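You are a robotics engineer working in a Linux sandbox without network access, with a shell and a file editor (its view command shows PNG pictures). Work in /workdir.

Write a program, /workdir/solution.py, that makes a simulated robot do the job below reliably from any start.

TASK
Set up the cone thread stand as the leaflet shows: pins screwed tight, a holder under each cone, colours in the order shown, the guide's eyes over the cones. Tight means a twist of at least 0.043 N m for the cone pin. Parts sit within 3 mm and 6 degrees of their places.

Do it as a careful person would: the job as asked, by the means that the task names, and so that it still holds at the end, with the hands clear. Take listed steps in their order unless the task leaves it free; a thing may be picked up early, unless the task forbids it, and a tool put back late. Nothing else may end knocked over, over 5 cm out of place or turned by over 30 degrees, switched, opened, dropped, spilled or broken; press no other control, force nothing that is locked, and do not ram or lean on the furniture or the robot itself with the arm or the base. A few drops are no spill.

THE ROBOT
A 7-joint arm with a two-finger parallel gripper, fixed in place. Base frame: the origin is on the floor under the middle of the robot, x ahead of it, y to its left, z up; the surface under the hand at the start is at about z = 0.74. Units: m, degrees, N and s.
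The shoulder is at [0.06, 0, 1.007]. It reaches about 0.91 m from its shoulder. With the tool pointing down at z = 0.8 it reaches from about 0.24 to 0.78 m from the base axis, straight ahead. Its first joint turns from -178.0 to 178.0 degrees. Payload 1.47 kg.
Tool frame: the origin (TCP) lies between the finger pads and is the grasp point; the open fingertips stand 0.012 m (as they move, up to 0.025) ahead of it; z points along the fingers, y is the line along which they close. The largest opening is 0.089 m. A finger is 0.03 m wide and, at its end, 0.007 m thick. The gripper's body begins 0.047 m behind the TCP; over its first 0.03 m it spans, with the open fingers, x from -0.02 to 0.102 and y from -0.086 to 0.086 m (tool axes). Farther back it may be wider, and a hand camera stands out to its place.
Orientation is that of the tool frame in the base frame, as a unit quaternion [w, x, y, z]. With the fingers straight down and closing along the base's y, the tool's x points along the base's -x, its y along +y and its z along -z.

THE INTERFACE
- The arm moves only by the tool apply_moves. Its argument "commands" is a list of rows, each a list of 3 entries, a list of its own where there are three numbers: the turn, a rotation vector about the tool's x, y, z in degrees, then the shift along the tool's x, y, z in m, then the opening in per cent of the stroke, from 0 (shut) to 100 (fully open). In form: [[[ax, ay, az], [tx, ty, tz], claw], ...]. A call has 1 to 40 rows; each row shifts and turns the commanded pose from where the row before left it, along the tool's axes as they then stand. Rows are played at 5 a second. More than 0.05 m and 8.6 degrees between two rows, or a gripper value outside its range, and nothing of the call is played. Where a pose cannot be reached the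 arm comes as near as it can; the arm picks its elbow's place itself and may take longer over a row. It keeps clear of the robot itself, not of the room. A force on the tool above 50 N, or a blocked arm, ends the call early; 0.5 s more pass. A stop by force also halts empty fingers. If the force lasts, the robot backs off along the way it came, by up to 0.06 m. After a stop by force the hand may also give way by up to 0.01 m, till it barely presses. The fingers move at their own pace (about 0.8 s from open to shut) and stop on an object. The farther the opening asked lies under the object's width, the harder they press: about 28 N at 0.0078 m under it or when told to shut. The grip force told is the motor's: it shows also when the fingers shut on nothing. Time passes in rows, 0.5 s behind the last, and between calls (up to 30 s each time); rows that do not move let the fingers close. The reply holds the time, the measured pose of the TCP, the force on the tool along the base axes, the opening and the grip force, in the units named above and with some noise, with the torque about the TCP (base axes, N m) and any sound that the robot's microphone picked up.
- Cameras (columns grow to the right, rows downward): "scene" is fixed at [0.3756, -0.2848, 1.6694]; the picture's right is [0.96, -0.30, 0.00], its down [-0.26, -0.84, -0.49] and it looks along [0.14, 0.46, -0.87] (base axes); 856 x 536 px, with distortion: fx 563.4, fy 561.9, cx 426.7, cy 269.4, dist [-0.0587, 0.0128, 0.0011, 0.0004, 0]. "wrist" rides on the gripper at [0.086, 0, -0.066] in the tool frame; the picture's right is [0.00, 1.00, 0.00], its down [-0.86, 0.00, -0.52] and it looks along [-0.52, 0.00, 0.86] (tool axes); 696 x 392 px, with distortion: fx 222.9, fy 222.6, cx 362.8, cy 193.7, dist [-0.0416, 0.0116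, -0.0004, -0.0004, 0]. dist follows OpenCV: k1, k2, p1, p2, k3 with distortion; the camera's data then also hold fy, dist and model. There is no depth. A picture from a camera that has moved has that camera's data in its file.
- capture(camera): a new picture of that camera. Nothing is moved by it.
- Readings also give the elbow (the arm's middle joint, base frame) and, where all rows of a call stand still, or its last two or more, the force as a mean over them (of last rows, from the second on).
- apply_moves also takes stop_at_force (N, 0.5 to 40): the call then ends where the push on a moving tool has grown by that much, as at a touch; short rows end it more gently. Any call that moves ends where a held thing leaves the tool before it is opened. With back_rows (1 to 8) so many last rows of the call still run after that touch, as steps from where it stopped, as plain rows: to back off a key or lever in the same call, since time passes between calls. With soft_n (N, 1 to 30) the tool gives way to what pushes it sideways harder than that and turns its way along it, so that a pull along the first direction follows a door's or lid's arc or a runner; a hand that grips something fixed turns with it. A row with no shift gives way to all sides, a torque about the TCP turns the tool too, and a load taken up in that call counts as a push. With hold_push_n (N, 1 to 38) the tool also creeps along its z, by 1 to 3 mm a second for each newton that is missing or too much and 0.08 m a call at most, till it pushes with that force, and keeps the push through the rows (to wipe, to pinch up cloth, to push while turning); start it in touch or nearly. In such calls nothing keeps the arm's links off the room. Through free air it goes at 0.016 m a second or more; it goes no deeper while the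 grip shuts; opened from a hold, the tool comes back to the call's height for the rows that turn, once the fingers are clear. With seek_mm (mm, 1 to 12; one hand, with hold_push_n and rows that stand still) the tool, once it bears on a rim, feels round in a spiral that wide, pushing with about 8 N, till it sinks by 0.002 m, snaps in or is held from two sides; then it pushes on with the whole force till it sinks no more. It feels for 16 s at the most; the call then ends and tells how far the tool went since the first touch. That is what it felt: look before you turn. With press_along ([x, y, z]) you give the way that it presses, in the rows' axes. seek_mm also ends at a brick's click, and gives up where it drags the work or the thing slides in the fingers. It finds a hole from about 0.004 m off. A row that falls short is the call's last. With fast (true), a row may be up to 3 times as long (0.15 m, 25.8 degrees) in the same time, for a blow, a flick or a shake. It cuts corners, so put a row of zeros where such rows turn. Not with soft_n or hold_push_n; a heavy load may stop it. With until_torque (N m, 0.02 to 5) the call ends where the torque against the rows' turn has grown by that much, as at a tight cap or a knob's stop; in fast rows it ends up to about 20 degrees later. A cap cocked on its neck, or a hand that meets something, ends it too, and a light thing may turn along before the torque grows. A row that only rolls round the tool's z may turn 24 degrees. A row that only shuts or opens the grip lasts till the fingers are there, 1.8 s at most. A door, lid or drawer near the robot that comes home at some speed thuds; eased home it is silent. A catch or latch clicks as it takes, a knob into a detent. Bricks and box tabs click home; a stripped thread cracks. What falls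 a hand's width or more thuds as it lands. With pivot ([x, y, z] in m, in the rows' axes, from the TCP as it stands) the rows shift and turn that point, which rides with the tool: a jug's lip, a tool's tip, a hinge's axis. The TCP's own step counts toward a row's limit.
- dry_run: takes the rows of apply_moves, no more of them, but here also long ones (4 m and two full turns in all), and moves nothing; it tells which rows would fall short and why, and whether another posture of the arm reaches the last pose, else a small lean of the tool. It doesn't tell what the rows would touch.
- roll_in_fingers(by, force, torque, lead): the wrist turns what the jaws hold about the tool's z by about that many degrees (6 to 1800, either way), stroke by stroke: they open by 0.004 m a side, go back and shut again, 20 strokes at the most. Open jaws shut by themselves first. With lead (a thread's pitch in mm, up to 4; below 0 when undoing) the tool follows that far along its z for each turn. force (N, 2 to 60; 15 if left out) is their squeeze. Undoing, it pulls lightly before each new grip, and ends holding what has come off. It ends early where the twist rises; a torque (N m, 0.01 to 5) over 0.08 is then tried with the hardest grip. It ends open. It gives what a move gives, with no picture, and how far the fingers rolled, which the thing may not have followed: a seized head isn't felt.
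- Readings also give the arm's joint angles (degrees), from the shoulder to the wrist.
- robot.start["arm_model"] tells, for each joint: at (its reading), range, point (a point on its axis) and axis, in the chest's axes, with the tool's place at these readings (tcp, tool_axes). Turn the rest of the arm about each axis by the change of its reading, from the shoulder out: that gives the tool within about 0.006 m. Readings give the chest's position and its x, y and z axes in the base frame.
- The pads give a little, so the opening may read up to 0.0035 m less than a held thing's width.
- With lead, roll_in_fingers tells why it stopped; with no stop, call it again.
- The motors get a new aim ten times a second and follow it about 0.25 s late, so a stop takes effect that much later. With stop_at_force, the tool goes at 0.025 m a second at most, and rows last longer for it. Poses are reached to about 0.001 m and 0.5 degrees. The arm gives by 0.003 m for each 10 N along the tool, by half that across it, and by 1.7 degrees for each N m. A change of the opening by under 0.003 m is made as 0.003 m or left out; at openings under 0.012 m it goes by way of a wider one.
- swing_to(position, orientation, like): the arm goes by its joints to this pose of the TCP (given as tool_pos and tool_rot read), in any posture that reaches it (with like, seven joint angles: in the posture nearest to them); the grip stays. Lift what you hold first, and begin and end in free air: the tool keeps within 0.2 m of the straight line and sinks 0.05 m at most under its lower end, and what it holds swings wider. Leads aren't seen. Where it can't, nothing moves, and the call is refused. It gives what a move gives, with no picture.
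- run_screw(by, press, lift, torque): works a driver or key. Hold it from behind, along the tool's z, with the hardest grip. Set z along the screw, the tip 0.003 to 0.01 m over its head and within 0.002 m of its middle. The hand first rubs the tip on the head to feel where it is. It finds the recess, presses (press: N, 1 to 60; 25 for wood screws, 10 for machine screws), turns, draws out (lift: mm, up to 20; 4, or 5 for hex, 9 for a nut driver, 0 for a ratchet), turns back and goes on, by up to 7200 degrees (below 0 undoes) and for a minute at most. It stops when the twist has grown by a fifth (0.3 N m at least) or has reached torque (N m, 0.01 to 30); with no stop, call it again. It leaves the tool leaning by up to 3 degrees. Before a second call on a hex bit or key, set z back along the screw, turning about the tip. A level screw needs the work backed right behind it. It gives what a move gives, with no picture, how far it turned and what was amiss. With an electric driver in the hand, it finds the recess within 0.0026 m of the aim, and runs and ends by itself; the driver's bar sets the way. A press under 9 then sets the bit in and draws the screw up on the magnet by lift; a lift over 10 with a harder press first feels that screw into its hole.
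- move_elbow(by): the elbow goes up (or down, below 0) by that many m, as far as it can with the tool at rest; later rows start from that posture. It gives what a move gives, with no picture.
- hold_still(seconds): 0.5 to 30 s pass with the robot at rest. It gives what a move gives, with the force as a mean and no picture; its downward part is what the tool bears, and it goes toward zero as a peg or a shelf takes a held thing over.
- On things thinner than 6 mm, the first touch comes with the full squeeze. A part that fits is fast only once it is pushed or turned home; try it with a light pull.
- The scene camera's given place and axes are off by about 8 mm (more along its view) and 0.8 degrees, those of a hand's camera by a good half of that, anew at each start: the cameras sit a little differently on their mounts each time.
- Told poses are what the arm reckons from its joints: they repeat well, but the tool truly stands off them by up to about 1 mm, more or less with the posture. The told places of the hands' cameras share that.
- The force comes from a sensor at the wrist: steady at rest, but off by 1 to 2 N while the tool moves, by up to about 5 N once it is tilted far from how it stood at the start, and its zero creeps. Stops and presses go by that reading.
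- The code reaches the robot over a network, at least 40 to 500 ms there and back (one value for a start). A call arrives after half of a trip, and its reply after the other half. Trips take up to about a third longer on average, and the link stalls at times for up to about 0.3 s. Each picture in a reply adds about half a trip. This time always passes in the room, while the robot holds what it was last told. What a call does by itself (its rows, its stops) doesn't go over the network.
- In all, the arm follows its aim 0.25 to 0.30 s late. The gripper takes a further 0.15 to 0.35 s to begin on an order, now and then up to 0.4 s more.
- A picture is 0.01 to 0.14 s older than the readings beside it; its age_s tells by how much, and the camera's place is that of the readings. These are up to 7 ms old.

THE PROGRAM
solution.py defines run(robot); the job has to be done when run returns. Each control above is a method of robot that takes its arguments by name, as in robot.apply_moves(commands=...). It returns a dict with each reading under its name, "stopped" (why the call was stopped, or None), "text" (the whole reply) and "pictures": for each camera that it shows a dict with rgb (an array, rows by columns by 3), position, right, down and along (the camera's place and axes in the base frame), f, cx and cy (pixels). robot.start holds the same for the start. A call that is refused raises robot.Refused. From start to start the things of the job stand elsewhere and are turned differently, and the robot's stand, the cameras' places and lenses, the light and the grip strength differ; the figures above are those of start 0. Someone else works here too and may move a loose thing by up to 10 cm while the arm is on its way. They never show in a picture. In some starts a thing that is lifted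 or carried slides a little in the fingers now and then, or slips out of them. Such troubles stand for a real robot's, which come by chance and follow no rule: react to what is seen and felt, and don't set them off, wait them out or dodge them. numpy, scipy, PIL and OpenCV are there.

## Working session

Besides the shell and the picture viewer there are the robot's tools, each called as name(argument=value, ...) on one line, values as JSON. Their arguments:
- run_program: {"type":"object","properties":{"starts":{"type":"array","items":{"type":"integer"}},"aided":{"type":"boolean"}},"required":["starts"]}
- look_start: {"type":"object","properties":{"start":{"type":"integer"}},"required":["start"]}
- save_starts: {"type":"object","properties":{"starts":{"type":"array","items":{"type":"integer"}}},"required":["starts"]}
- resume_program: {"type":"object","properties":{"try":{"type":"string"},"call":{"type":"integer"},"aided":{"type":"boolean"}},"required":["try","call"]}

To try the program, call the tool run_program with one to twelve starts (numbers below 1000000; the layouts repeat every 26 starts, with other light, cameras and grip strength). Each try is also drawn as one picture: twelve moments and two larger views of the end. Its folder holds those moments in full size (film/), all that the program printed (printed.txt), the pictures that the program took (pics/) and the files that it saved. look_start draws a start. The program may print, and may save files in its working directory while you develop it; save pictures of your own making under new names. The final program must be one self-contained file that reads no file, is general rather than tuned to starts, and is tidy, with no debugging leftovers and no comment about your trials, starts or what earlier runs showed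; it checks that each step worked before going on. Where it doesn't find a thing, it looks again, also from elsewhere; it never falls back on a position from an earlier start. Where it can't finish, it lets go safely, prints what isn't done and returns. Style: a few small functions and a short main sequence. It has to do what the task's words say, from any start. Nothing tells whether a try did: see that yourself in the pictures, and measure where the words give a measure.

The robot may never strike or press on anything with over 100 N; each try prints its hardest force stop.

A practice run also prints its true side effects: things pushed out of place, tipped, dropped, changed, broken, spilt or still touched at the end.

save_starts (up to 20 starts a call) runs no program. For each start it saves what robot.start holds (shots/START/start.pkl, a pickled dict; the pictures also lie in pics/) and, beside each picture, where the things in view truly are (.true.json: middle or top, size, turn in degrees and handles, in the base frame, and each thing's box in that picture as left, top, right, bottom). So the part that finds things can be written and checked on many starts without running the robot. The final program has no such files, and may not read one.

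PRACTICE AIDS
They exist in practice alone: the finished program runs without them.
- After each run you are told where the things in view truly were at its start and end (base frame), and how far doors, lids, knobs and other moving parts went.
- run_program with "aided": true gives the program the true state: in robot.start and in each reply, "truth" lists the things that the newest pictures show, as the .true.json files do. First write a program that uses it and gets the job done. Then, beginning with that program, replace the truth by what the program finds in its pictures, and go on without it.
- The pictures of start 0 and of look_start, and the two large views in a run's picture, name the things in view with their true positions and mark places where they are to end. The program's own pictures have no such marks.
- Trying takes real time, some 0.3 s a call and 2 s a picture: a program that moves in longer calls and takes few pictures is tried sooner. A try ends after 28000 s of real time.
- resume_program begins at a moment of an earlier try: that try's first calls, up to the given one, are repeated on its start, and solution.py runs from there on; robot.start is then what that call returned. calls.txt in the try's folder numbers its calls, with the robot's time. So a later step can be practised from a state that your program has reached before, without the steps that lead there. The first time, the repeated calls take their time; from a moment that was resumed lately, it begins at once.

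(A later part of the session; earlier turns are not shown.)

```bash
cd /workdir && cat src/p2_vision.py
```

```text
# ---------------------------------------------------------------- pictures

COLOURS = ["cream", "purple", "orange"]             # the leaflet's order
TONES = {           # ranges of lightness (the table's is 1), of red over blue, and of both over green
    "teal": [(0.22, 0.72), (-0.5, -0.08), (-0.14, 0.02)],
    "brown": [(0.25, 0.72), (0.1, 0.7), (0.02, 0.16)],
    "grey": [(0.55, 1.2), (-0.35, -0.03), (-0.04, 0.07)],
    "slate": [(0.1, 0.62), (-0.45, 0.08), (-0.05, 0.08)],
    "dark": [(0, 0.55), (-2, 2), (-2, 2)],
    "cream": [(0.45, 1.15), (0.11, 0.5), (-0.1, 0.025)],
    "purple": [(0.1, 0.7), (-0.8, -0.05), (0.25, 0.9)],
    "orange": [(0.15, 0.8), (0.85, 1.9), (0.0, 0.35)],
}


def tone_maps(rgb):
    red, green, blue = np.moveaxis(cv2.GaussianBlur(rgb, None, 0.6), 2, 0)
    light = (red + green + blue) / 3
    traits = light, (red - blue) / (light + 0.05), ((red + blue) / 2 - green) / (light + 0.05)
    maps = {tone: np.all([(low <= trait) & (trait <= high) for trait, (low, high) in zip(traits, ranges)], axis=0)
            for tone, ranges in TONES.items()}
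    maps["thread"] = np.any([maps[colour] for colour in COLOURS], axis=0)
    maps["edge"] = cv2.morphologyEx(light, cv2.MORPH_GRADIENT, np.ones((5, 5))) > 0.1
    return {**maps, **{"not " + tone: ~found for tone, found in maps.items()}}


class View:
    """A picture of the hand camera; mount corrects the camera's told place."""

    def __init__(self, picture, tool, opening, mount):
        self.tool, self.opening, self.mount = tool, opening, mount
        self.told = frame(picture["position"])
        self.told[:3, :3] = Rotation.from_matrix(np.c_[picture["right"], picture["down"], picture["along"]]).as_matrix()
        self.focal, self.centre = np.array([picture["f"], picture["fy"]]), np.array([picture["cx"], picture["cy"]])
        self.dist = picture["dist"]
        rgb = picture["rgb"].astype(np.float32)
        light = rgb.min(2)
        self.rgb = rgb / np.median(rgb[light > 0.7 * np.percentile(light, 97)], axis=0)
        self.tones = {tone: np.pad(found, 1) for tone, found in tone_maps(self.rgb).items()}

    @property
    def pose(self):
        return self.told @ self.mount

    @property
    def eye(self):
        return self.pose[:3, 3]

    def project(self, points):
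        local = apply(inv(self.pose), points)
        x, y = np.moveaxis(local[..., :2] / np.maximum(local[..., 2:], 1e-3), -1, 0)
        k1, k2, p1, p2, k3 = self.dist
        r = np.minimum(x * x + y * y, 9)
        return np.stack([x * k + 2 * p1 * x * y + p2 * (r + 2 * x * x),
                         y * k + 2 * p2 * x * y + p1 * (r + 2 * y * y)], -1) * self.focal + self.centre

    def sample(self, pixels, image=None):
        image = self.rgb if image is None else image
        return cv2.remap(image, pixels.astype(np.float32), None, cv2.INTER_CUBIC, borderMode=cv2.BORDER_REPLICATE)

    def shares(self, tone, points, places, yaw):
        """For each place, the share of the points (mm from it, turned by yaw) that show the tone."""
        found = self.tones[tone]
        pixels = self.project(places[:, None] + apply(frame(yaw=yaw), points) * MM) + 1.5
        columns, rows = np.moveaxis(np.clip(pixels, 0, np.array(found.shape[::-1]) - 1).astype(int), -1, 0)
        return found[rows, columns].mean(1)

    def sees(self, points, parts=(), margin=1.5 * MM):
        """Whether each point is in the picture, and hidden neither by the hand nor by the parts."""
        pixels = self.project(points)
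        seen = ((pixels > 3) & (pixels < np.array(self.rgb.shape[1::-1]) - 4)).all(1)
        screens = [(self.tool, hand_solids(round(self.opening / MM))[:-2])]
        for pose, solids in screens + [(part.pose, part.kind.solids) for part in parts]:
            eye, local = apply(inv(pose), self.eye), apply(inv(pose), points)
            for solid in solids:
                seen[seen] = ~solid.hides(eye, local[seen], margin)
        return seen


# ---------------------------------------------------------------- fitting outlines

def outline(view, part, others):
    """The part's visible outline: points and directions on the part, normals in the picture, and which are dark."""
    kind, eye, found = part.kind, apply(inv(part.pose), view.eye), []
    for solid in kind.solids + kind.marks:
        points, along, outward = solid.outline(eye, 2.5 * norm(eye - solid.corners.mean(0)) / view.focal[0])
        free = np.ones(len(points), bool)
        for other in kind.solids:
            if other is not solid:
                free &= ~other.hides(eye, points, -0.2 * MM)
        found.append(np.c_[points, along, outward, np.full(len(points), solid.dark)][free])
    found = np.vstack(found)
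    found = found[view.sees(apply(part.pose, found[:, :3]), others)]
    pixels, ahead, beside = (view.project(apply(part.pose, found[:, :3] + 0.1 * MM * way))
                             for way in (0, found[:, 3:6], found[:, 6:9]))
    normals = unit((ahead - pixels)[:, ::-1] * [1, -1])
    normals *= np.sign(((beside - pixels) * normals).sum(1))[:, None]
    return found[:, :3], pixels, normals, found[:, 9] > 0


def match_edges(view, part, others, reach):
    """For each visible outline point, the clearest edge within reach pixels across it, and its contrast."""
    points, pixels, normals, dark = outline(view, part, others)
    if not len(points):
        return points, pixels, normals, np.zeros(0), dark
    steps = np.arange(-reach - 1, reach + 1.1, 0.5)
    profile = view.sample(pixels[:, None] + steps[:, None] * normals[:, None])
    rise = (profile[:, 2:] - profile[:, :-2]) / np.sqrt(0.1 + profile.mean((1, 2), keepdims=True))
    slope = np.where(dark[:, None], rise.mean(2), norm(rise, axis=2) / np.sqrt(3))
    before, at, after = slope[:, :-2], slope[:, 1:-1], slope[:, 2:]
    peaks = np.where((at >= before) & (at > after), at, 0)
    best = np.arange(len(points)), (peaks / (1 + (steps[2:-2] / reach) ** 2)).argmax(1)
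    offset = steps[2:-2][best[1]] + np.clip(0.25 * (before - after) / (before - 2 * at + after - 1e-9), -0.3, 0.3)[best]
    return points, pixels + offset[:, None] * normals, normals, peaks[best], dark


def misfit(view, pose, edges):
    points, pixels, normals = edges[:3]
    return ((view.project(apply(pose, points)) - pixels) * normals).sum(1)


def agreement(view, part, others=()):
    """The share of the part's visible outline that lies on an edge running its way."""
    _, pixels, normals, contrast, dark = edges = match_edges(view, part, others, 3)
    if not len(pixels):
        return 0.0
    ways = np.stack([normals, -normals, normals[:, ::-1] * [1, -1], normals[:, ::-1] * [-1, 1]], 1)
    tones = view.sample(pixels[:, None] + 0.7 * ways)
    across, along = norm(tones[:, ::2] - tones[:, 1::2], axis=2).T
    on_edge = (abs(misfit(view, part.pose, edges)) < 1.2) & (contrast > 0.03) & (along < 0.45 * across)
    shares = [on_edge[group].sum() / (group.sum() + 2) for group in (dark, ~dark) if group.sum() > 3]
    return np.prod(shares) ** (1 / len(shares)) if shares else 0.0


def adjust(place, spread, views, parts, others=(), reaches=(8, 5, 3, 2, 2)):
    """Finds the numbers, expected within spread of zero, for which place(numbers) lays the parts on their edges."""
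    numbers, spread = np.zeros(len(spread)), np.array(spread)
    for reach in reaches:
        place(numbers * spread)
        matches = [(view, part, match_edges(view, part, [p for p in (*parts, *others) if p is not part], reach))
                   for view in views for part in parts]
        trust = np.minimum(np.concatenate([edges[3] for *_, edges in matches]) / 0.08, 1) ** 2

        def misfits(trial):
            place(trial * spread)
            return np.concatenate([misfit(view, part.pose, edges) for view, part, edges in matches])

        now = misfits(numbers)
        slopes = np.transpose([(misfits(numbers + 0.01 * way) - now) / 0.01 for way in np.eye(len(spread))])
        step = np.zeros(len(spread))
        for tolerance in np.geomspace(reach, reach / 5, 6):
            weighted = slopes.T * trust / (1 + ((now + slopes @ step) / tolerance) ** 2)
            step = -np.linalg.solve(weighted @ slopes + np.eye(len(spread)), weighted @ now + numbers)
        numbers += step
    place(numbers * spread)
    return numbers * spread


def refine(view, part, spread, others=(), axes=None, **options):
    """The part, moved onto its edges by shifts and turns about axes of the size of spread (mm and degrees)."""
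    part, start = replace(part), part.pose
    axes = frame(part.position) if axes is None else axes

    def place(change):
        part.pose = axes @ nudge(change) @ inv(axes) @ start

    adjust(place, np.r_[np.multiply(spread[:3], MM), np.radians(spread[3:])], [view], [part], others, **options)
    return part


# ---------------------------------------------------------------- finding parts

def ring(radius, z, count=12):
    return [(radius * np.cos(a), radius * np.sin(a), z) for a in np.arange(count) * 2 * np.pi / count]


def border(x, y, z):
    return [(u * x, v * y, z) for u in (-1, -0.5, 0, 0.5, 1) for v in (-1, 0, 1) if max(abs(u), abs(v)) == 1]


CLEAR = 0.38                                        # the agreement above which a part counts as seen
WIRES = [(x, y, 3) for x in (-80, 0, 80) for y in (-60, -35)] + [(x, 0, 3) for x in (-75, -45, 45, 75)]
LOOKS = {           # steps of place (mm) and yaw; then tones, the points that should show them, and what share must
    BASE: (6, 6, [("teal", [(0, 0, 18), (30, 0, 18), (-30, 0, 18)], 0.6), ("teal", border(115, 51, 18), 0.7),
                  ("not teal", border(140, 77, 10), 0.7)]),
    FULL_RACK: (5, 6, [("brown", border(45, 16, 25), 0.5), ("brown", border(86, 16, 25), 0.6),
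                       ("not brown", border(112, 45, 12), 0.7), ("not dark", border(112, 45, 12), 0.5)]),
    HOLDER: (2.5, 360, [("dark", [(0, 0, 34)], 1), ("grey", ring(10.5, 34), 0.8), ("dark", ring(2, 34, 4), 0.5)]),
    CONE: (3, 360, [("thread", ring(23, 14, 6), 0.3), ("not thread", ring(7, 99), 0.7), ("edge", ring(12, 99), 0.7),
                    ("dark", ring(6, 99), 0), ("thread", ring(23, 14), 0.3), ("not thread", ring(45, 10), 0.4)]),
    GUIDE: (3, 3, [("slate", ring(8, 26, 6), 0.8), ("not dark", ring(36, 10), 0.6), ("edge", WIRES, 0.7),
                   ("not edge", [(x, y, 0) for x in (-40, 40) for y in (-30, -60, 25)], 0.5)]),
}


def guesses(view, kind):
    """Poses on the table, likeliest first, at which the picture has the kind's tones."""
    step, turn, probes = LOOKS[kind]
    side = np.arange(-0.5, 0.5, step * MM)
    places = np.stack(np.meshgrid(side + view.eye[0], side + view.eye[1], TABLE), -1).reshape(-1, 3)
    places = places[view.shares(*probes[0][:2], places, 0) >= probes[0][2]]
    found = []
    for yaw in range(0, 360, turn):
        left, score = places, np.zeros(len(places))
        for tone, points, needed in probes[1:]:
            share = view.shares(tone, points, left, yaw)
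            left, score = left[share >= needed], (score + share)[share >= needed]
        found += [(-s, *place, yaw) for s, place in zip(score, left)]
    found = np.array(sorted(found)).reshape(-1, 5)
    poses = []
    while len(found) and len(poses) < 8:
        near = (norm(found[:, 1:3] - found[0, 1:3], axis=1) < 0.02) & (abs(wrap(found[:, 4] - found[0, 4])) < 30)
        best = found[near & (found[:, 0] == found[0, 0])]
        poses.append(frame(best[:, 1:4].mean(0), found[0, 4] + wrap(best[:, 4] - found[0, 4]).mean()))
        found = found[~near]
    return poses


def sighted(view, part, others=(), slack=5):
    """The part as it stands in the picture within about slack mm of where it was thought to be, and how clearly."""
    part = refine(view, part, (slack, slack, 3 if part.kind is BASE else 0.3, 0, 0, 0.8 * slack * part.kind.square), others)
    part.seen = view.sees(part.cloud, others).mean()
    part.score = agreement(view, part, others)
    return part


def locate(kind, views, others=()):
    """The parts of this kind that stand on the table, the clearest first."""
    found = [sighted(view, Part(kind, pose), slack=8) for view in views for pose in guesses(view, kind)]
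    found = sorted((part for part in found if part.score > CLEAR), key=lambda part: -part.score * part.seen)
    backed = []
    for part in distinct(found, 0.008, 8)[:10]:
        again = [sighted(view, part, others) for view in views]
        backing = [(other.score - CLEAR) * other.seen for other in again]
        best = again[np.argmax(backing)]
        best.score = max(backing) + sum(backing)
        if kind is CONE:
            best.colour = max(COLOURS, key=lambda tone: sum(
                view.shares(tone, ring(23, 14) + ring(20, 50), best.position[None], 0) for view in views))
        backed += [best] * int(best.score > 0.05)
    return distinct(sorted(backed, key=lambda part: -part.score), 0.04, 360)


def distinct(parts, apart, turn):
    """The parts without those that lie within apart (m) and turn (degrees) of an earlier one."""
    kept = []
    for part in parts:
        if all(norm(part.position - other.position) > apart or abs(wrap(part.yaw - other.yaw)) > turn for other in kept):
            kept.append(part)
    return kept


def calibrate(views, base):
    """The correction of the camera's told place with which the base lies on its edges in all pictures."""
    start = frame([*base.position[:2], TABLE], base.yaw)

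    def place(change):
        base.pose = start @ nudge([*change[6:9], 0, 0, change[9]])
        for view in views:
            view.mount = nudge(change)

    adjust(place, [6 * MM] * 3 + [0.015] * 3 + [15 * MM, 15 * MM, 1 * MM, 0.03], views, [base],
           reaches=(20, 14, 10, 6, 4, 3, 2, 2))
    return views[0].mount
```

```bash
cd /workdir && cat src/p3_arm.py
```

```text
# ---------------------------------------------------------------- reach and clearance

SHOULDER = np.array([0.06, 0.0, 1.007])
UPPER_ARM, FOREARM, WRIST_OFFSET, HAND_LENGTH = 0.2977, 0.3512, 0.076, 0.247
FOREARM_KINK = np.radians(12.75)
STROKE = 0.089
PAD = 0.010                                         # from the fingertips to the middle of the grip
PITCH = 0.001                                       # of the pins' thread
CLUTTER = TABLE + 0.085                             # how high other things may stand round the parts
CRUISE = TABLE + 0.13                               # everything that moves stays above the standing cones


def azimuth(position):
    return bearing(position - SHOULDER)


def posture(tool):
    """For the arm with its elbow up: spare reach, elbow, wrist and the last joint's turn in degrees."""
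    axis = tool[:3, 2]
    neck = tool[:3, 3] - HAND_LENGTH * axis
    forearm = inward = SHOULDER - neck
    for _ in range(4):
        side = unit(forearm - (forearm @ axis) * axis)
        side *= np.sign(side @ inward)
        wrist = neck + WRIST_OFFSET * side
        span, line = norm(wrist - SHOULDER), unit(wrist - SHOULDER)
        above = unit(UP - line[2] * line)
        bend = np.arccos(min(1.0, (FOREARM ** 2 + span ** 2 - UPPER_ARM ** 2) / (2 * FOREARM * span)))
        forearm = np.cos(bend + FOREARM_KINK) * line - np.sin(bend + FOREARM_KINK) * above
    elbow = wrist - FOREARM * (np.cos(bend) * line - np.sin(bend) * above)
    return UPPER_ARM + FOREARM - span, elbow, wrist, bearing(-side @ tool[:3, :2])


def spare_reach(tool):
    spare, _, wrist, roll = posture(tool)
    return min(spare, norm((wrist - SHOULDER)[:2]) - 0.15) if abs(roll) < 155 else -1.0


def within_reach(tool):
    """The pose, drawn towards the robot as far as is needed."""
    inward = unit((SHOULDER - tool[:3, 3]) * [1, 1, 0])
    for _ in range(8):
        tool = shifted(tool, inward * max(0.0, 0.015 - posture(tool)[0]))
    return tool


def link_gap(points, a, b):
    share = np.clip((points - a) @ (b - a) / norm(b - a) ** 2, 0, 1)
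    return norm(points - a - share[:, None] * (b - a), axis=1).min()


def clearance(tool, opening, cloud, load=None):
    """The least gap from hand, arm and load (a part posed in the tool frame) to the points of cloud."""
    _, elbow, wrist, _ = posture(tool)
    neck = tool[:3, 3] - HAND_LENGTH * tool[:3, 2]
    gaps = [0.1, link_gap(cloud, neck, wrist) - 0.06, link_gap(cloud, wrist, elbow) - 0.075, wrist[2] - TABLE - 0.06]
    local = apply(inv(tool), cloud)
    local = local[norm(local, axis=1) < 0.3]
    solids = hand_solids(round(opening / MM))
    gaps += [apply(tool, solids[0].corners)[:, 2].min() - TABLE, apply(tool, solids[-2].corners)[:, 2].min() - CLUTTER]
    if len(local):
        gaps += [solid.heights(local).max(1).min() for solid in solids]
        if load:
            gaps += [solid.heights(apply(inv(load.pose), local)).max(1).min() for solid in load.kind.solids]
    return min(gaps)


def lowest_point(tool, opening, load=None):
    points = [solid.corners for solid in hand_solids(round(opening / MM))]
    if load:
        points.append(load.cloud)
    return apply(tool, np.vstack(points))[:, 2].min()


def arc(start, goal):
    """Poses a row apart from start to goal, round the shoulder and within the last joint's range."""
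    def polar(tool):
        around = azimuth(tool[:3, 3])
        return np.array([around, norm(tool[:2, 3] - SHOULDER[:2]), tool[2, 3],
                         wrap(heading_of(tool) - around), tilt_of(tool)])
    a, b = polar(start), polar(goal)
    d = b - a
    length = norm([np.radians(d[0]) * max(a[1], b[1]), d[1], d[2]])
    count = int(max(length / 0.04, np.hypot(d[0] + d[3], d[4]) / 7.5)) + 1
    poses = []
    for around, radius, z, turn, tilt in np.linspace(a, b, count + 1)[1:]:
        x, y = SHOULDER[:2] + radius * frame(yaw=around)[:2, 0]
        poses.append(hand([x, y, z], around + turn, tilt))
    return poses


def route(start, goal, opening, cloud, load=None):
    """The lowest way from start to goal that passes clear over everything."""
    for level in np.arange(CRUISE, TABLE + 0.27, 0.02):
        tops = [within_reach(shifted(end, UP * max(0.0, level - lowest_point(end, opening, load))))
                for end in (start, goal)]
        across = [within_reach(pose) for pose in arc(*tops)]
        if min(clearance(pose, opening, cloud, load) for pose in [tops[0]] + across) > 0.03:
            break
    return arc(start, tops[0]) + across + arc(tops[1], goal)


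# ---------------------------------------------------------------- the arm

class Arm:
    """The robot, moved by absolute poses."""

    def __init__(self, robot):
        self.robot, self.state, self.claw = robot, robot.start, 100.0

    @property
    def tool(self):
        pose = frame(self.state["tool_pos"])
        pose[:3, :3] = Rotation.from_quat(np.roll(self.state["tool_rot"], -1)).as_matrix()
        return pose

    @property
    def opening(self):
        return self.state["grip_width"]

    def still(self, count=1):
        return [[[0, 0, 0], [0, 0, 0], self.claw]] * count

    def play(self, rows, **options):
        """Plays the rows; returns why they were stopped, if so."""
        for first in range(0, len(rows), 40):
            self.state = self.robot.apply_moves(commands=rows[first:first + 40], **options)
            if self.state["stopped"]:
                return self.state["stopped"]
        return None

    def follow(self, poses, step=0.045, **options):
        """Goes through the poses and comes to rest; returns why it was stopped, if so."""
        rows, aim = [], self.tool
        for pose in poses:
            turn = Rotation.from_matrix(aim[:3, :3].T @ pose[:3, :3]).as_rotvec()
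            shift = pose[:3, 3] - aim[:3, 3]
            count = int(max(norm(shift) / step, np.degrees(norm(turn)) / 8.4)) + 1
            for _ in range(count):
                change = np.r_[shift @ aim[:3, :3], turn] / count
                rows.append([np.degrees(change[3:]).tolist(), change[:3].tolist(), self.claw])
                aim = aim @ nudge(change)
        return self.play(rows + self.still(2), **options)

    def wind(self, angle, step, tilt, first=(0, 0, 0), **options):
        """Turns clockwise about the plumb line through the pads and follows a thread, after a first shift."""
        count = int(np.ceil(abs(angle) / (min(step, 8) if tilt else step)))
        down, pads = -UP @ hand((0, 0, 0), 0, tilt)[:3, :3], UP * (finger_reach(PIN.width) - PAD)
        turn = np.round(down * angle / count, 6)
        shift = pads - Rotation.from_rotvec(turn, degrees=True).apply(pads) + turn / 360 * PITCH
        shifts = [shift + first @ self.tool[:3, :3]] + [shift] * (count - 1)
        return self.play([[turn.tolist(), by.tolist(), self.claw] for by in shifts] + self.still(2), **options)

    def twist(self, readings=1):
        """The torque against a clockwise turn."""
        twists = [self.state["moment"][2]]
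        for _ in range(readings - 1):
            self.play(self.still())
            twists.append(self.state["moment"][2])
        return np.mean(twists)

    def grip(self, opening):
        self.claw = 100 * opening / STROKE
        self.play(self.still())

    def raise_elbow(self):
        if norm(self.state["elbow"] - posture(self.tool)[1]) > 0.04:
            self.state = self.robot.move_elbow(by=0.1)

    def swing(self, tool):
        """Goes to the pose by the joints, into the posture with the elbow up."""
        around = azimuth(tool[:3, 3])
        like = [around, 10, 0, 100, 0, 75, -wrap(heading_of(tool) - around)]
        turn = np.roll(Rotation.from_matrix(tool[:3, :3]).as_quat(), 1)
        self.state = self.robot.swing_to(position=tool[:3, 3].tolist(), orientation=turn.tolist(), like=like)
        self.play(self.still(2))
```

```bash
cd /workdir && cat src/p4_task.py; cat dev/hook.py; cat lg.sh
```

```text
# ---------------------------------------------------------------- choosing grips

TILTS = (0, 15, 30, 45, 60, -15, -30)
RISE = 0.055                                        # how far over a grip the hand stops and looks
ROOM = 0.028                                        # how much wider than a part the fingers open
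SEATS = {PIN: (15, 3), HOLDER: (18, 72), CONE: (22, 68), MAST: (18, 30), GUIDE: (178, 20)}  # foot's height, depth
THREAD = 0.006                                      # how far a pin is screwed down
TIGHT = 0.07                                        # N m; safely over the 0.043 that is asked for


def grip_pose(part, turn, tilt):
    """The tool pose that takes a standing part, turned against it by turn."""
    lean = np.radians(tilt)
    level = part.kind.grip_level + PAD * np.cos(lean) + 0.015 * abs(np.sin(lean))
    tool = hand(part.position + UP * level, part.yaw + turn, tilt)
    return tool @ frame([0, 0, PAD - finger_reach(part.kind.width)])


def strain(tool, rise, opening, cloud):
    """How awkward it is to come straight down to the pose from rise above it; infinite where it can't be done."""
    spare = min(spare_reach(tool), spare_reach(shifted(tool, UP * rise)))
    if spare < 0.004:
        return np.inf
    cloud = cloud[norm(cloud[:, :2] - tool[:2, 3], axis=1) < 0.3]
    gap = 0.04
    for height in (0, 0.025, 0.05, 0.08, 0.12):
        pose = shifted(tool, UP * height)
        gap = min(gap, clearance(pose if height < rise else within_reach(pose), opening, cloud))
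        if gap < 0.003:
            return np.inf
    return 0.012 / spare + 0.02 / gap + (posture(tool)[3] / 150) ** 2


def best_grip(part, goals, rise, cloud):
    """The turn and tilt with which the part is best taken and set down at one of goals, and their strain."""
    opening, placing = part.kind.width + ROOM, {}

    def setting_down(tool):
        key = round(heading_of(tool)) % 360, round(tilt_of(tool))
        if key not in placing:
            placing[key] = strain(tool, rise, opening, cloud)
        return placing[key]

    best = np.inf, 0, 0
    for tilt in TILTS:
        for turn in range(0, 360, 90 if part.kind.square else 15):
            cost = (tilt / 25) ** 2 + 0.5 * (tilt < 0)
            if cost + 1 < best[0]:
                cost += strain(grip_pose(part, turn, tilt), RISE, opening, cloud)
            if cost + 1 < best[0]:
                cost += min(setting_down(grip_pose(replace(part, pose=goal), turn, tilt)) for goal in goals)
                best = min(best, (cost, turn, tilt))
    return best


def best_stroke(pin, cloud):
    """The tilt, the first turn and the span of the widest stroke with which the hand can screw the pin."""
    turns, strokes = azimuth(pin.position) - pin.yaw + np.arange(150, -151, -10), []
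    for tilt in (0, 8, 15, 22, 30):
        poses = [grip_pose(pin, turn, tilt) for turn in turns]
        free = [min(spare_reach(pose), clearance(pose, PIN.width + ROOM, cloud)) > 0.01 for pose in poses]
        for fits, run in groupby(zip(free, turns, poses), lambda entry: entry[0]):
            run = list(run)
            while fits and run and strain(run[0][2], RISE, PIN.width + ROOM, cloud) == np.inf:
                run.pop(0)
            if fits and len(run) > 3:
                strokes.append((tilt, run[0][1], run[0][1] - run[-1][1]))
    if not strokes:
        raise Trouble("there is no room to turn the pin")
    return max(strokes, key=lambda stroke: stroke[2] * (1 if stroke[0] else 2) - 2 * stroke[0])


# ---------------------------------------------------------------- the bench

def overlook(around, radius=0.52):
    return hand([*(SHOULDER + radius * frame(yaw=around)[:3, 0])[:2], TABLE + 0.32], around, 28)


class Bench:
    """The arm, and what it knows of the parts."""

    def __init__(self, robot):
        self.arm, self.mount = Arm(robot), np.eye(4)
        self.parts, self.base = [], None
        self.load = None                            # the part in the fingers, posed in the tool frame

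    def others(self, *parts):
        return [part for part in self.parts if part not in parts]

    def cloud(self, *without):
        return np.vstack([np.zeros((1, 3))] + [part.cloud for part in self.others(*without)])

    def look(self):
        picture = self.arm.robot.capture(camera="wrist")["pictures"]["wrist"]
        return View(picture, self.arm.tool, self.arm.opening, self.mount)

    def travel(self, tool, opening=None):
        arm = self.arm
        if opening:
            arm.claw = 100 * opening / STROKE
        way = [tool]
        if not close(arm.tool, tool, 0.012, 8):
            way = route(arm.tool, tool, max(arm.opening, opening or 0), self.cloud(), self.load)
        if arm.follow(way) or not close(arm.tool, tool, 0.008, 3):
            raise Trouble("the hand didn't get to its place")
        arm.raise_elbow()

    def survey(self):
        """Finds the base, works out from it how the camera sits, and then finds the other parts."""
        arm, views = self.arm, []
        arm.follow([shifted(arm.tool, UP * max(0.0, TABLE + 0.32 - arm.tool[2, 3]))])
        for around in sorted(range(-25, 90, 27), key=lambda around: around * np.sign(30 - azimuth(arm.tool[:3, 3]))):
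            (self.travel if views else arm.swing)(overlook(around))
            views.append(self.look())
        self.base = next(iter(locate(BASE, views)), None)
        if not self.base:
            raise Trouble("the base wasn't found")
        above = within_reach(hand(self.base.position * [1, 1, 0] + UP * (TABLE + 0.245), 0))[:3, 3]
        for turn in (-135, -45, 45, 135):
            arm.follow(arc(arm.tool, hand(above, azimuth(above) + turn)))
            views.append(self.look())
        self.mount = calibrate(views[-4:], self.base)
        for view in views:
            view.mount = self.mount
        self.parts = [self.base]
        for rack in locate(FULL_RACK, views, self.parts)[:1]:
            self.parts += [Part(RACK, rack.pose), Part(MAST, rack.spot(RACK_MAST, 4))]
            self.parts += [Part(PIN, rack.spot(at, 4)) for at in RACK_PINS]
        for kind, count in ((CONE, 3), (HOLDER, 3), (GUIDE, 1)):
            self.parts += locate(kind, views, self.parts)[:count]

    def update(self, part, pose):
        """Takes the part's new pose; what is fitted to the base goes with it."""
        for other in self.parts:
            if part is self.base and other.fitted:
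                other.pose = pose @ inv(part.pose) @ other.pose
        part.pose = pose

    def confirm(self, part, view, slack=5):
        """Whether the picture shows the part about where it should be; takes its place from the picture."""
        held = [replace(self.load, pose=view.tool @ self.load.pose)] if self.load else []
        seen = sighted(view, part, self.others(part) + held, slack)
        if seen.score > CLEAR:
            self.update(part, seen.pose)
        return seen.score > CLEAR

    def search(self, part, view):
        """Looks for a part that has been moved, first in the picture at hand, then from above."""
        around, radius = azimuth(part.position), norm((part.position - SHOULDER)[:2])
        for turn in (0, -15, 15, None):
            for found in locate(part.kind, [view]):
                if found.colour == part.colour and all(norm(found.position - other.position) > 0.025
                                                       for other in self.others(part)):
                    return self.update(part, found.pose)
            if turn is not None:
                self.travel(overlook(around + turn, np.clip(radius - 0.05, 0.42, 0.62)), None if self.load else STROKE)
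                view = self.look()
        raise Trouble(f"the {part.kind.name} wasn't found")

    def reach_round(self, part, choose):
        """Brings the open fingers down round the part, with the turn and tilt that choose() gives."""
        for _ in range(5):
            turn, tilt = choose()
            self.travel(shifted(grip_pose(part, turn, tilt), UP * RISE), part.kind.width + ROOM)
            expected, view = part.pose, self.look()
            if not self.confirm(part, view):
                self.search(part, view)
            elif close(expected, part.pose, 0.01, 6):
                tool = grip_pose(part, turn, tilt)
                self.arm.follow([shifted(tool, UP * (RISE - 0.005))])
                if not self.arm.follow([tool], stop_at_force=8) and self.confirm(part, self.look(), 2):
                    if close(self.arm.tool, grip_pose(part, turn, tilt), 0.004, 4):
                        return
                self.arm.follow([shifted(tool, UP * RISE)])
        raise Trouble(f"the fingers didn't get round the {part.kind.name}")

    def take(self, part, goals, rise):
        """Grips and lifts the part in a way in which it can be set down at one of goals()."""
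        def choose():
            cost, turn, tilt = best_grip(part, goals(), rise, self.cloud(part))
            if cost == np.inf:
                raise Awkward(f"there is no way to take the {part.kind.name}")
            return turn, tilt

        self.reach_round(part, choose)
        self.arm.grip(0)
        self.load = replace(part, pose=inv(self.arm.tool) @ part.pose)
        self.load.pose[1, 3] = 0
        self.parts.remove(part)
        if abs(self.arm.opening - part.kind.width) > 0.004:
            self.let_go(part)
            raise Trouble(f"the fingers missed the {part.kind.name}")
        self.arm.follow([shifted(self.arm.tool, UP * RISE)], step=0.015)

    def let_go(self, part, pose=None):
        """Opens the fingers and draws them off the part, which is then at the pose."""
        part.pose = part.pose if pose is None else pose
        self.parts, self.load = self.others(part) + [part], None
        self.arm.grip(part.kind.width + ROOM)
        self.arm.follow([shifted(self.arm.tool, UP * RISE)])

    def check_load(self, view):
        """Takes from the picture how the part now sits in the fingers."""
        held = replace(self.load, pose=view.tool @ self.load.pose)
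        pads = view.tool @ frame([0, 0, finger_reach(view.opening) - PAD])
        seen = refine(view, held, (0.7, 0.5, 0.7, 0.2, 0.7, 0.2), self.parts, pads)
        if agreement(view, seen, self.parts) < CLEAR:
            raise Trouble(f"the {held.kind.name} isn't seen in the fingers")
        self.load.pose = inv(view.tool) @ seen.pose

    def aim(self, goals, rise):
        """Brings the load rise over one of goals(); returns the tool pose that seats it there."""
        for _ in range(5):
            tools = [goal @ inv(self.load.pose) for goal in goals()]
            costs = [strain(tool, rise, self.load.kind.width + ROOM, self.cloud()) for tool in tools]
            best = int(np.argmin([cost - 0.3 * close(self.arm.tool, tool, 0.2, 7) for cost, tool in zip(costs, tools)]))
            if costs[best] == np.inf:
                raise Trouble(f"the {self.load.kind.name} can't be brought to its place")
            self.travel(shifted(tools[best], UP * rise))
            view = self.look()
            self.check_load(view)
            if not self.confirm(self.base, view):
                self.search(self.base, view)
            elif close(goals()[best] @ inv(self.load.pose), tools[best], 0.005, 3):
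                return goals()[best] @ inv(self.load.pose)
        raise Trouble(f"the {self.load.kind.name} couldn't be lined up")

    def seat(self, tool, depth):
        """Lowers the load by touch till the tool is at the pose, feeling round where it bears too early."""
        arm = self.arm
        for height in (depth + 0.008, depth + 0.003):
            arm.follow([shifted(tool, UP * height)])
        for width in (2, 3, 4):
            arm.follow([shifted(tool, UP * min(depth + 0.001, arm.tool[2, 3] - tool[2, 3])), shifted(tool, -UP * 0.003)],
                       step=0.003, stop_at_force=4)
            if arm.tool[2, 3] < tool[2, 3] + 0.0015:
                return
            arm.play(arm.still(5), hold_push_n=8, seek_mm=width, press_along=(-UP @ arm.tool[:3, :3]).tolist())
            if arm.tool[2, 3] < tool[2, 3] + 0.0015:
                return
        arm.follow([shifted(arm.tool, UP * (depth + 0.015))], step=0.015)
        raise Trouble(f"the {self.load.kind.name} didn't go in")

    def inspect(self, part):
        """Whether a new picture shows the fitted part at its place."""
        view = self.look()
        self.confirm(self.base, view)
        seen = refine(view, part, (0.7, 0.7, 3, 1, 1, 2 * part.kind.square), self.others(part))
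        return agreement(view, seen, self.others(part)) > CLEAR and close(seen.pose, part.pose, 0.003, 5)

    def fit(self, part, at):
        """Takes a loose part and seats it at a place of the base."""
        level, depth = SEATS[part.kind]
        rise = (depth + 18) * MM

        def goals():
            step = {GUIDE: 360, MAST: 90}.get(part.kind, 15)
            return [self.base.spot(at, level) @ frame(yaw=turn) for turn in range(0, 360, step)]

        for attempt in range(4):
            try:
                if not self.load:
                    self.take(part, goals, rise)
                self.seat(self.aim(goals, rise), depth * MM)
                self.let_go(part, self.base.spot(at, level))
                part.fitted = True
                self.inspect(part)
                return
            except Trouble as trouble:
                if attempt == 3 or (self.load and self.arm.opening < 0.005):
                    raise

    def screw(self, pin):
        """Turns the pin, stroke by stroke, till it is tight; near the end in small steps."""
        arm = self.arm
        tilt, first, span = best_stroke(pin, self.cloud(pin))
        self.reach_round(pin, lambda: (first, tilt))
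        start, done, wary, idle = arm.tool, 0, 0, [arm.twist(3)]
        while done < 360 * THREAD / PITCH + 600:
            arm.grip(0)
            turned = 0
            while turned < span - 4:
                if done + turned < wary:
                    arm.wind(5, 5, tilt)
                elif arm.wind(span - turned, 24 if done + span < 1750 else 8, tilt, until_torque=0.07):
                    wary = done + (heading_of(start) - heading_of(arm.tool) + 30) % 360 + 5
                turned = (heading_of(start) - heading_of(arm.tool) + 30) % 360 - 30
                twist = arm.twist() - np.mean(idle)
                if twist > TIGHT and arm.twist(4) - np.mean(idle) > TIGHT:
                    self.let_go(pin, shifted(pin.pose, -UP * THREAD))
                    return self.inspect(pin)
                if twist > TIGHT / 2:
                    wary = done + turned + 15
            done += turned
            centre = arm.tool[:3, 3] + UP * 0
            arm.grip(PIN.width + 0.012)
            idle.append(arm.twist())
            arm.wind(-turned, 24, tilt, (centre - arm.tool[:3, 3]) * [1, 1, 0] + UP * (start[2, 3] - arm.tool[2, 3] - turned / 360 * PITCH))
        raise Trouble("the pin didn't get tight")

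    def loose(self, kind, colour=""):
        found = [part for part in self.parts if part.kind is kind and part.colour == colour and not part.fitted]
        if not found:
            raise Trouble(f"no {colour} {kind.name} was found")
        return found[0]


def run(robot):
    bench = Bench(robot)
    bench.survey()
    for at in HOLES:
        pin = bench.loose(PIN)
        bench.fit(pin, at)
        bench.screw(pin)
    for at in HOLES:
        bench.fit(bench.loose(HOLDER), at)
    for at, colour in zip(HOLES, COLOURS):
        bench.fit(bench.loose(CONE, colour), at)
    bench.fit(bench.loose(MAST), SOCKET)
    bench.fit(bench.loose(GUIDE), SOCKET)


# DEV HOOKS
import pickle as _pk, time as _tm, traceback as _tb
np.set_printoptions(precision=1,suppress=True,linewidth=250)
_L=open('log.txt','w');_looks=[];_S={'d':0,'b':None,'n':0}
def _log(*a):
    b=_S['b'];print(f"{b.arm.state['t'] if b else 0:6.1f} #{_S['n']}"+' '*_S['d'],*a,file=_L);_L.flush()
def _ps(p): return f"{p[:3,3]*1e3} h{heading_of(p):.1f} t{tilt_of(p):.1f}"
def _pt(p): return f"{p.colour}{p.kind.name}{p.position*1e3} y{p.yaw:.1f} up{np.degrees(np.arccos(np.clip(p.pose[2,2],-1,1))):.0f}"
def _f(a): return _pt(a) if isinstance(a,Part) else _ps(a) if isinstance(a,np.ndarray) and a.shape==(4,4) else a.name if isinstance(a,Kind) else f'{a:.3f}' if isinstance(a,float) else str(a) if isinstance(a,(int,str,tuple,bool,np.bool_)) else '.'
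class _R:
    def __init__(s,r): s.r=r;s.start=r.start;s.Refused=r.Refused
    def __getattr__(s,n):
        def call(**k):
            a=getattr(s.r,n)(**k);_S['n']+=1
            if n=='capture':
                b=_S['b'];_looks.append(dict(n=_S['n'],tool=b.arm.tool,opening=b.arm.opening,mount=b.mount,truth=a.get('truth'),load=b.load and (b.load.kind.name,b.load.pose.copy()),parts=[(p.kind.name,p.pose.copy(),p.colour,p.fitted) for p in b.parts]))
                _pk.dump(_looks,open('looks.pkl','wb'))
            elif 'tool_pos' in a:
                p=frame(a['tool_pos']);p[:3,:3]=Rotation.from_quat(np.roll(a['tool_rot'],-1)).as_matrix()
                o={q:v for q,v in k.items() if q in('stop_at_force','seek_mm','until_torque','by','soft_n')}
                ex={q:v for q,v in a.items() if q not in s.start and q not in('pictures','truth','text') and 'mean' not in q and 'joints allow' not in q}
                _log('  .',n[:5],len(k.get('commands',[])),o or '',_ps(p),'F',np.array(a['ft_force']),f"M{a['moment'][2]:.3f} w{a['grip_width']*1e3:.1f} J3 {a['joint angles'][2]:.0f} J7 {a['joint angles'][6]:.0f}",a['stopped'] or '',ex or '')
            return a
        return call
def _wrap(owner,name):
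    f=owner[name] if isinstance(owner,dict) else getattr(owner,name)
    def g(*a,**k):
        _log(name,*[_f(x) for x in a if not isinstance(x,(Bench,View))]);_S['d']+=1;t=_tm.process_time()
        try:
            r=f(*a,**k)
            if name in('check_load',):_log('-> load',_S['b'].load.position*1e3,Rotation.from_matrix(np.diag([1,-1,-1.])@_S['b'].load.pose[:3,:3]).as_euler('YXZ',degrees=True),_S['ag'])
            elif name=='survey':_log('-> mount',_S['b'].mount[:3,3]*1e3,*[_pt(p)+f' s{p.score:.1f}\n' for p in _S['b'].parts])
            elif name=='inspect':_log('->',r,_S['ag'],_pt(_S['ref']))
            elif name=='confirm':_log('->',r,_pt(a[1]),_S.get('ag'))
            elif r is not None:_log('->',_f(r) if not isinstance(r,(list,tuple)) else [_f(x) for x in r][:4],f'cpu{_tm.process_time()-t:.1f}')
            return r
        except Trouble as e:
            if not getattr(e,'shown',0):_log('!! TROUBLE',e);e.shown=1
            raise
        finally:_S['d']-=1
    owner.__setitem__(name,g) if isinstance(owner,dict) else setattr(owner,name,g)
for _n in list(vars(Bench)):
    if _n[0]!='_' and callable(getattr(Bench,_n)) and _n not in('others','cloud','look','loose','update','travel','held'):_wrap(Bench,_n)
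for _n in('best_grip','best_stroke'):_wrap(globals(),_n)
_ag=agreement
def agreement(*a):
    r=_ag(*a);_S['ag']=round(float(r),2);_S['ref']=a[1];return r
_init=Bench.__init__
def _i(s,r): _init(s,r);_S['b']=s
Bench.__init__=_i
_run=run
def run(robot):
    t=_tm.process_time()
    try:_run(_R(robot))
    except Exception as e:_log(_tb.format_exc());print('EXC',repr(e))
    print('cpu',round(_tm.process_time()-t))
#!/bin/sh
# lg.sh run fromcall tocall : compact log
sed -E 's/\{"joints allow[^}]*\}//; s/stopped in row ([0-9]+): the force on the tool changed.*/FORCE@\1/; s/stopped in row ([0-9]+): the torque grew.*/TORQUE@\1/; s/ +/ /g; s/stop_at_force/saf/; s/until_torque/ut/; s/ up0//; s/\. apply/./' /workdir/runs/$1/log.txt | awk -v a=$2 -v b=$3 '{n=substr($2,2)+0; if($2 !~ /^#/) n=l; l=n; if(n>=a&&n<=b) print}' | cut -c1-${4:-190}
```

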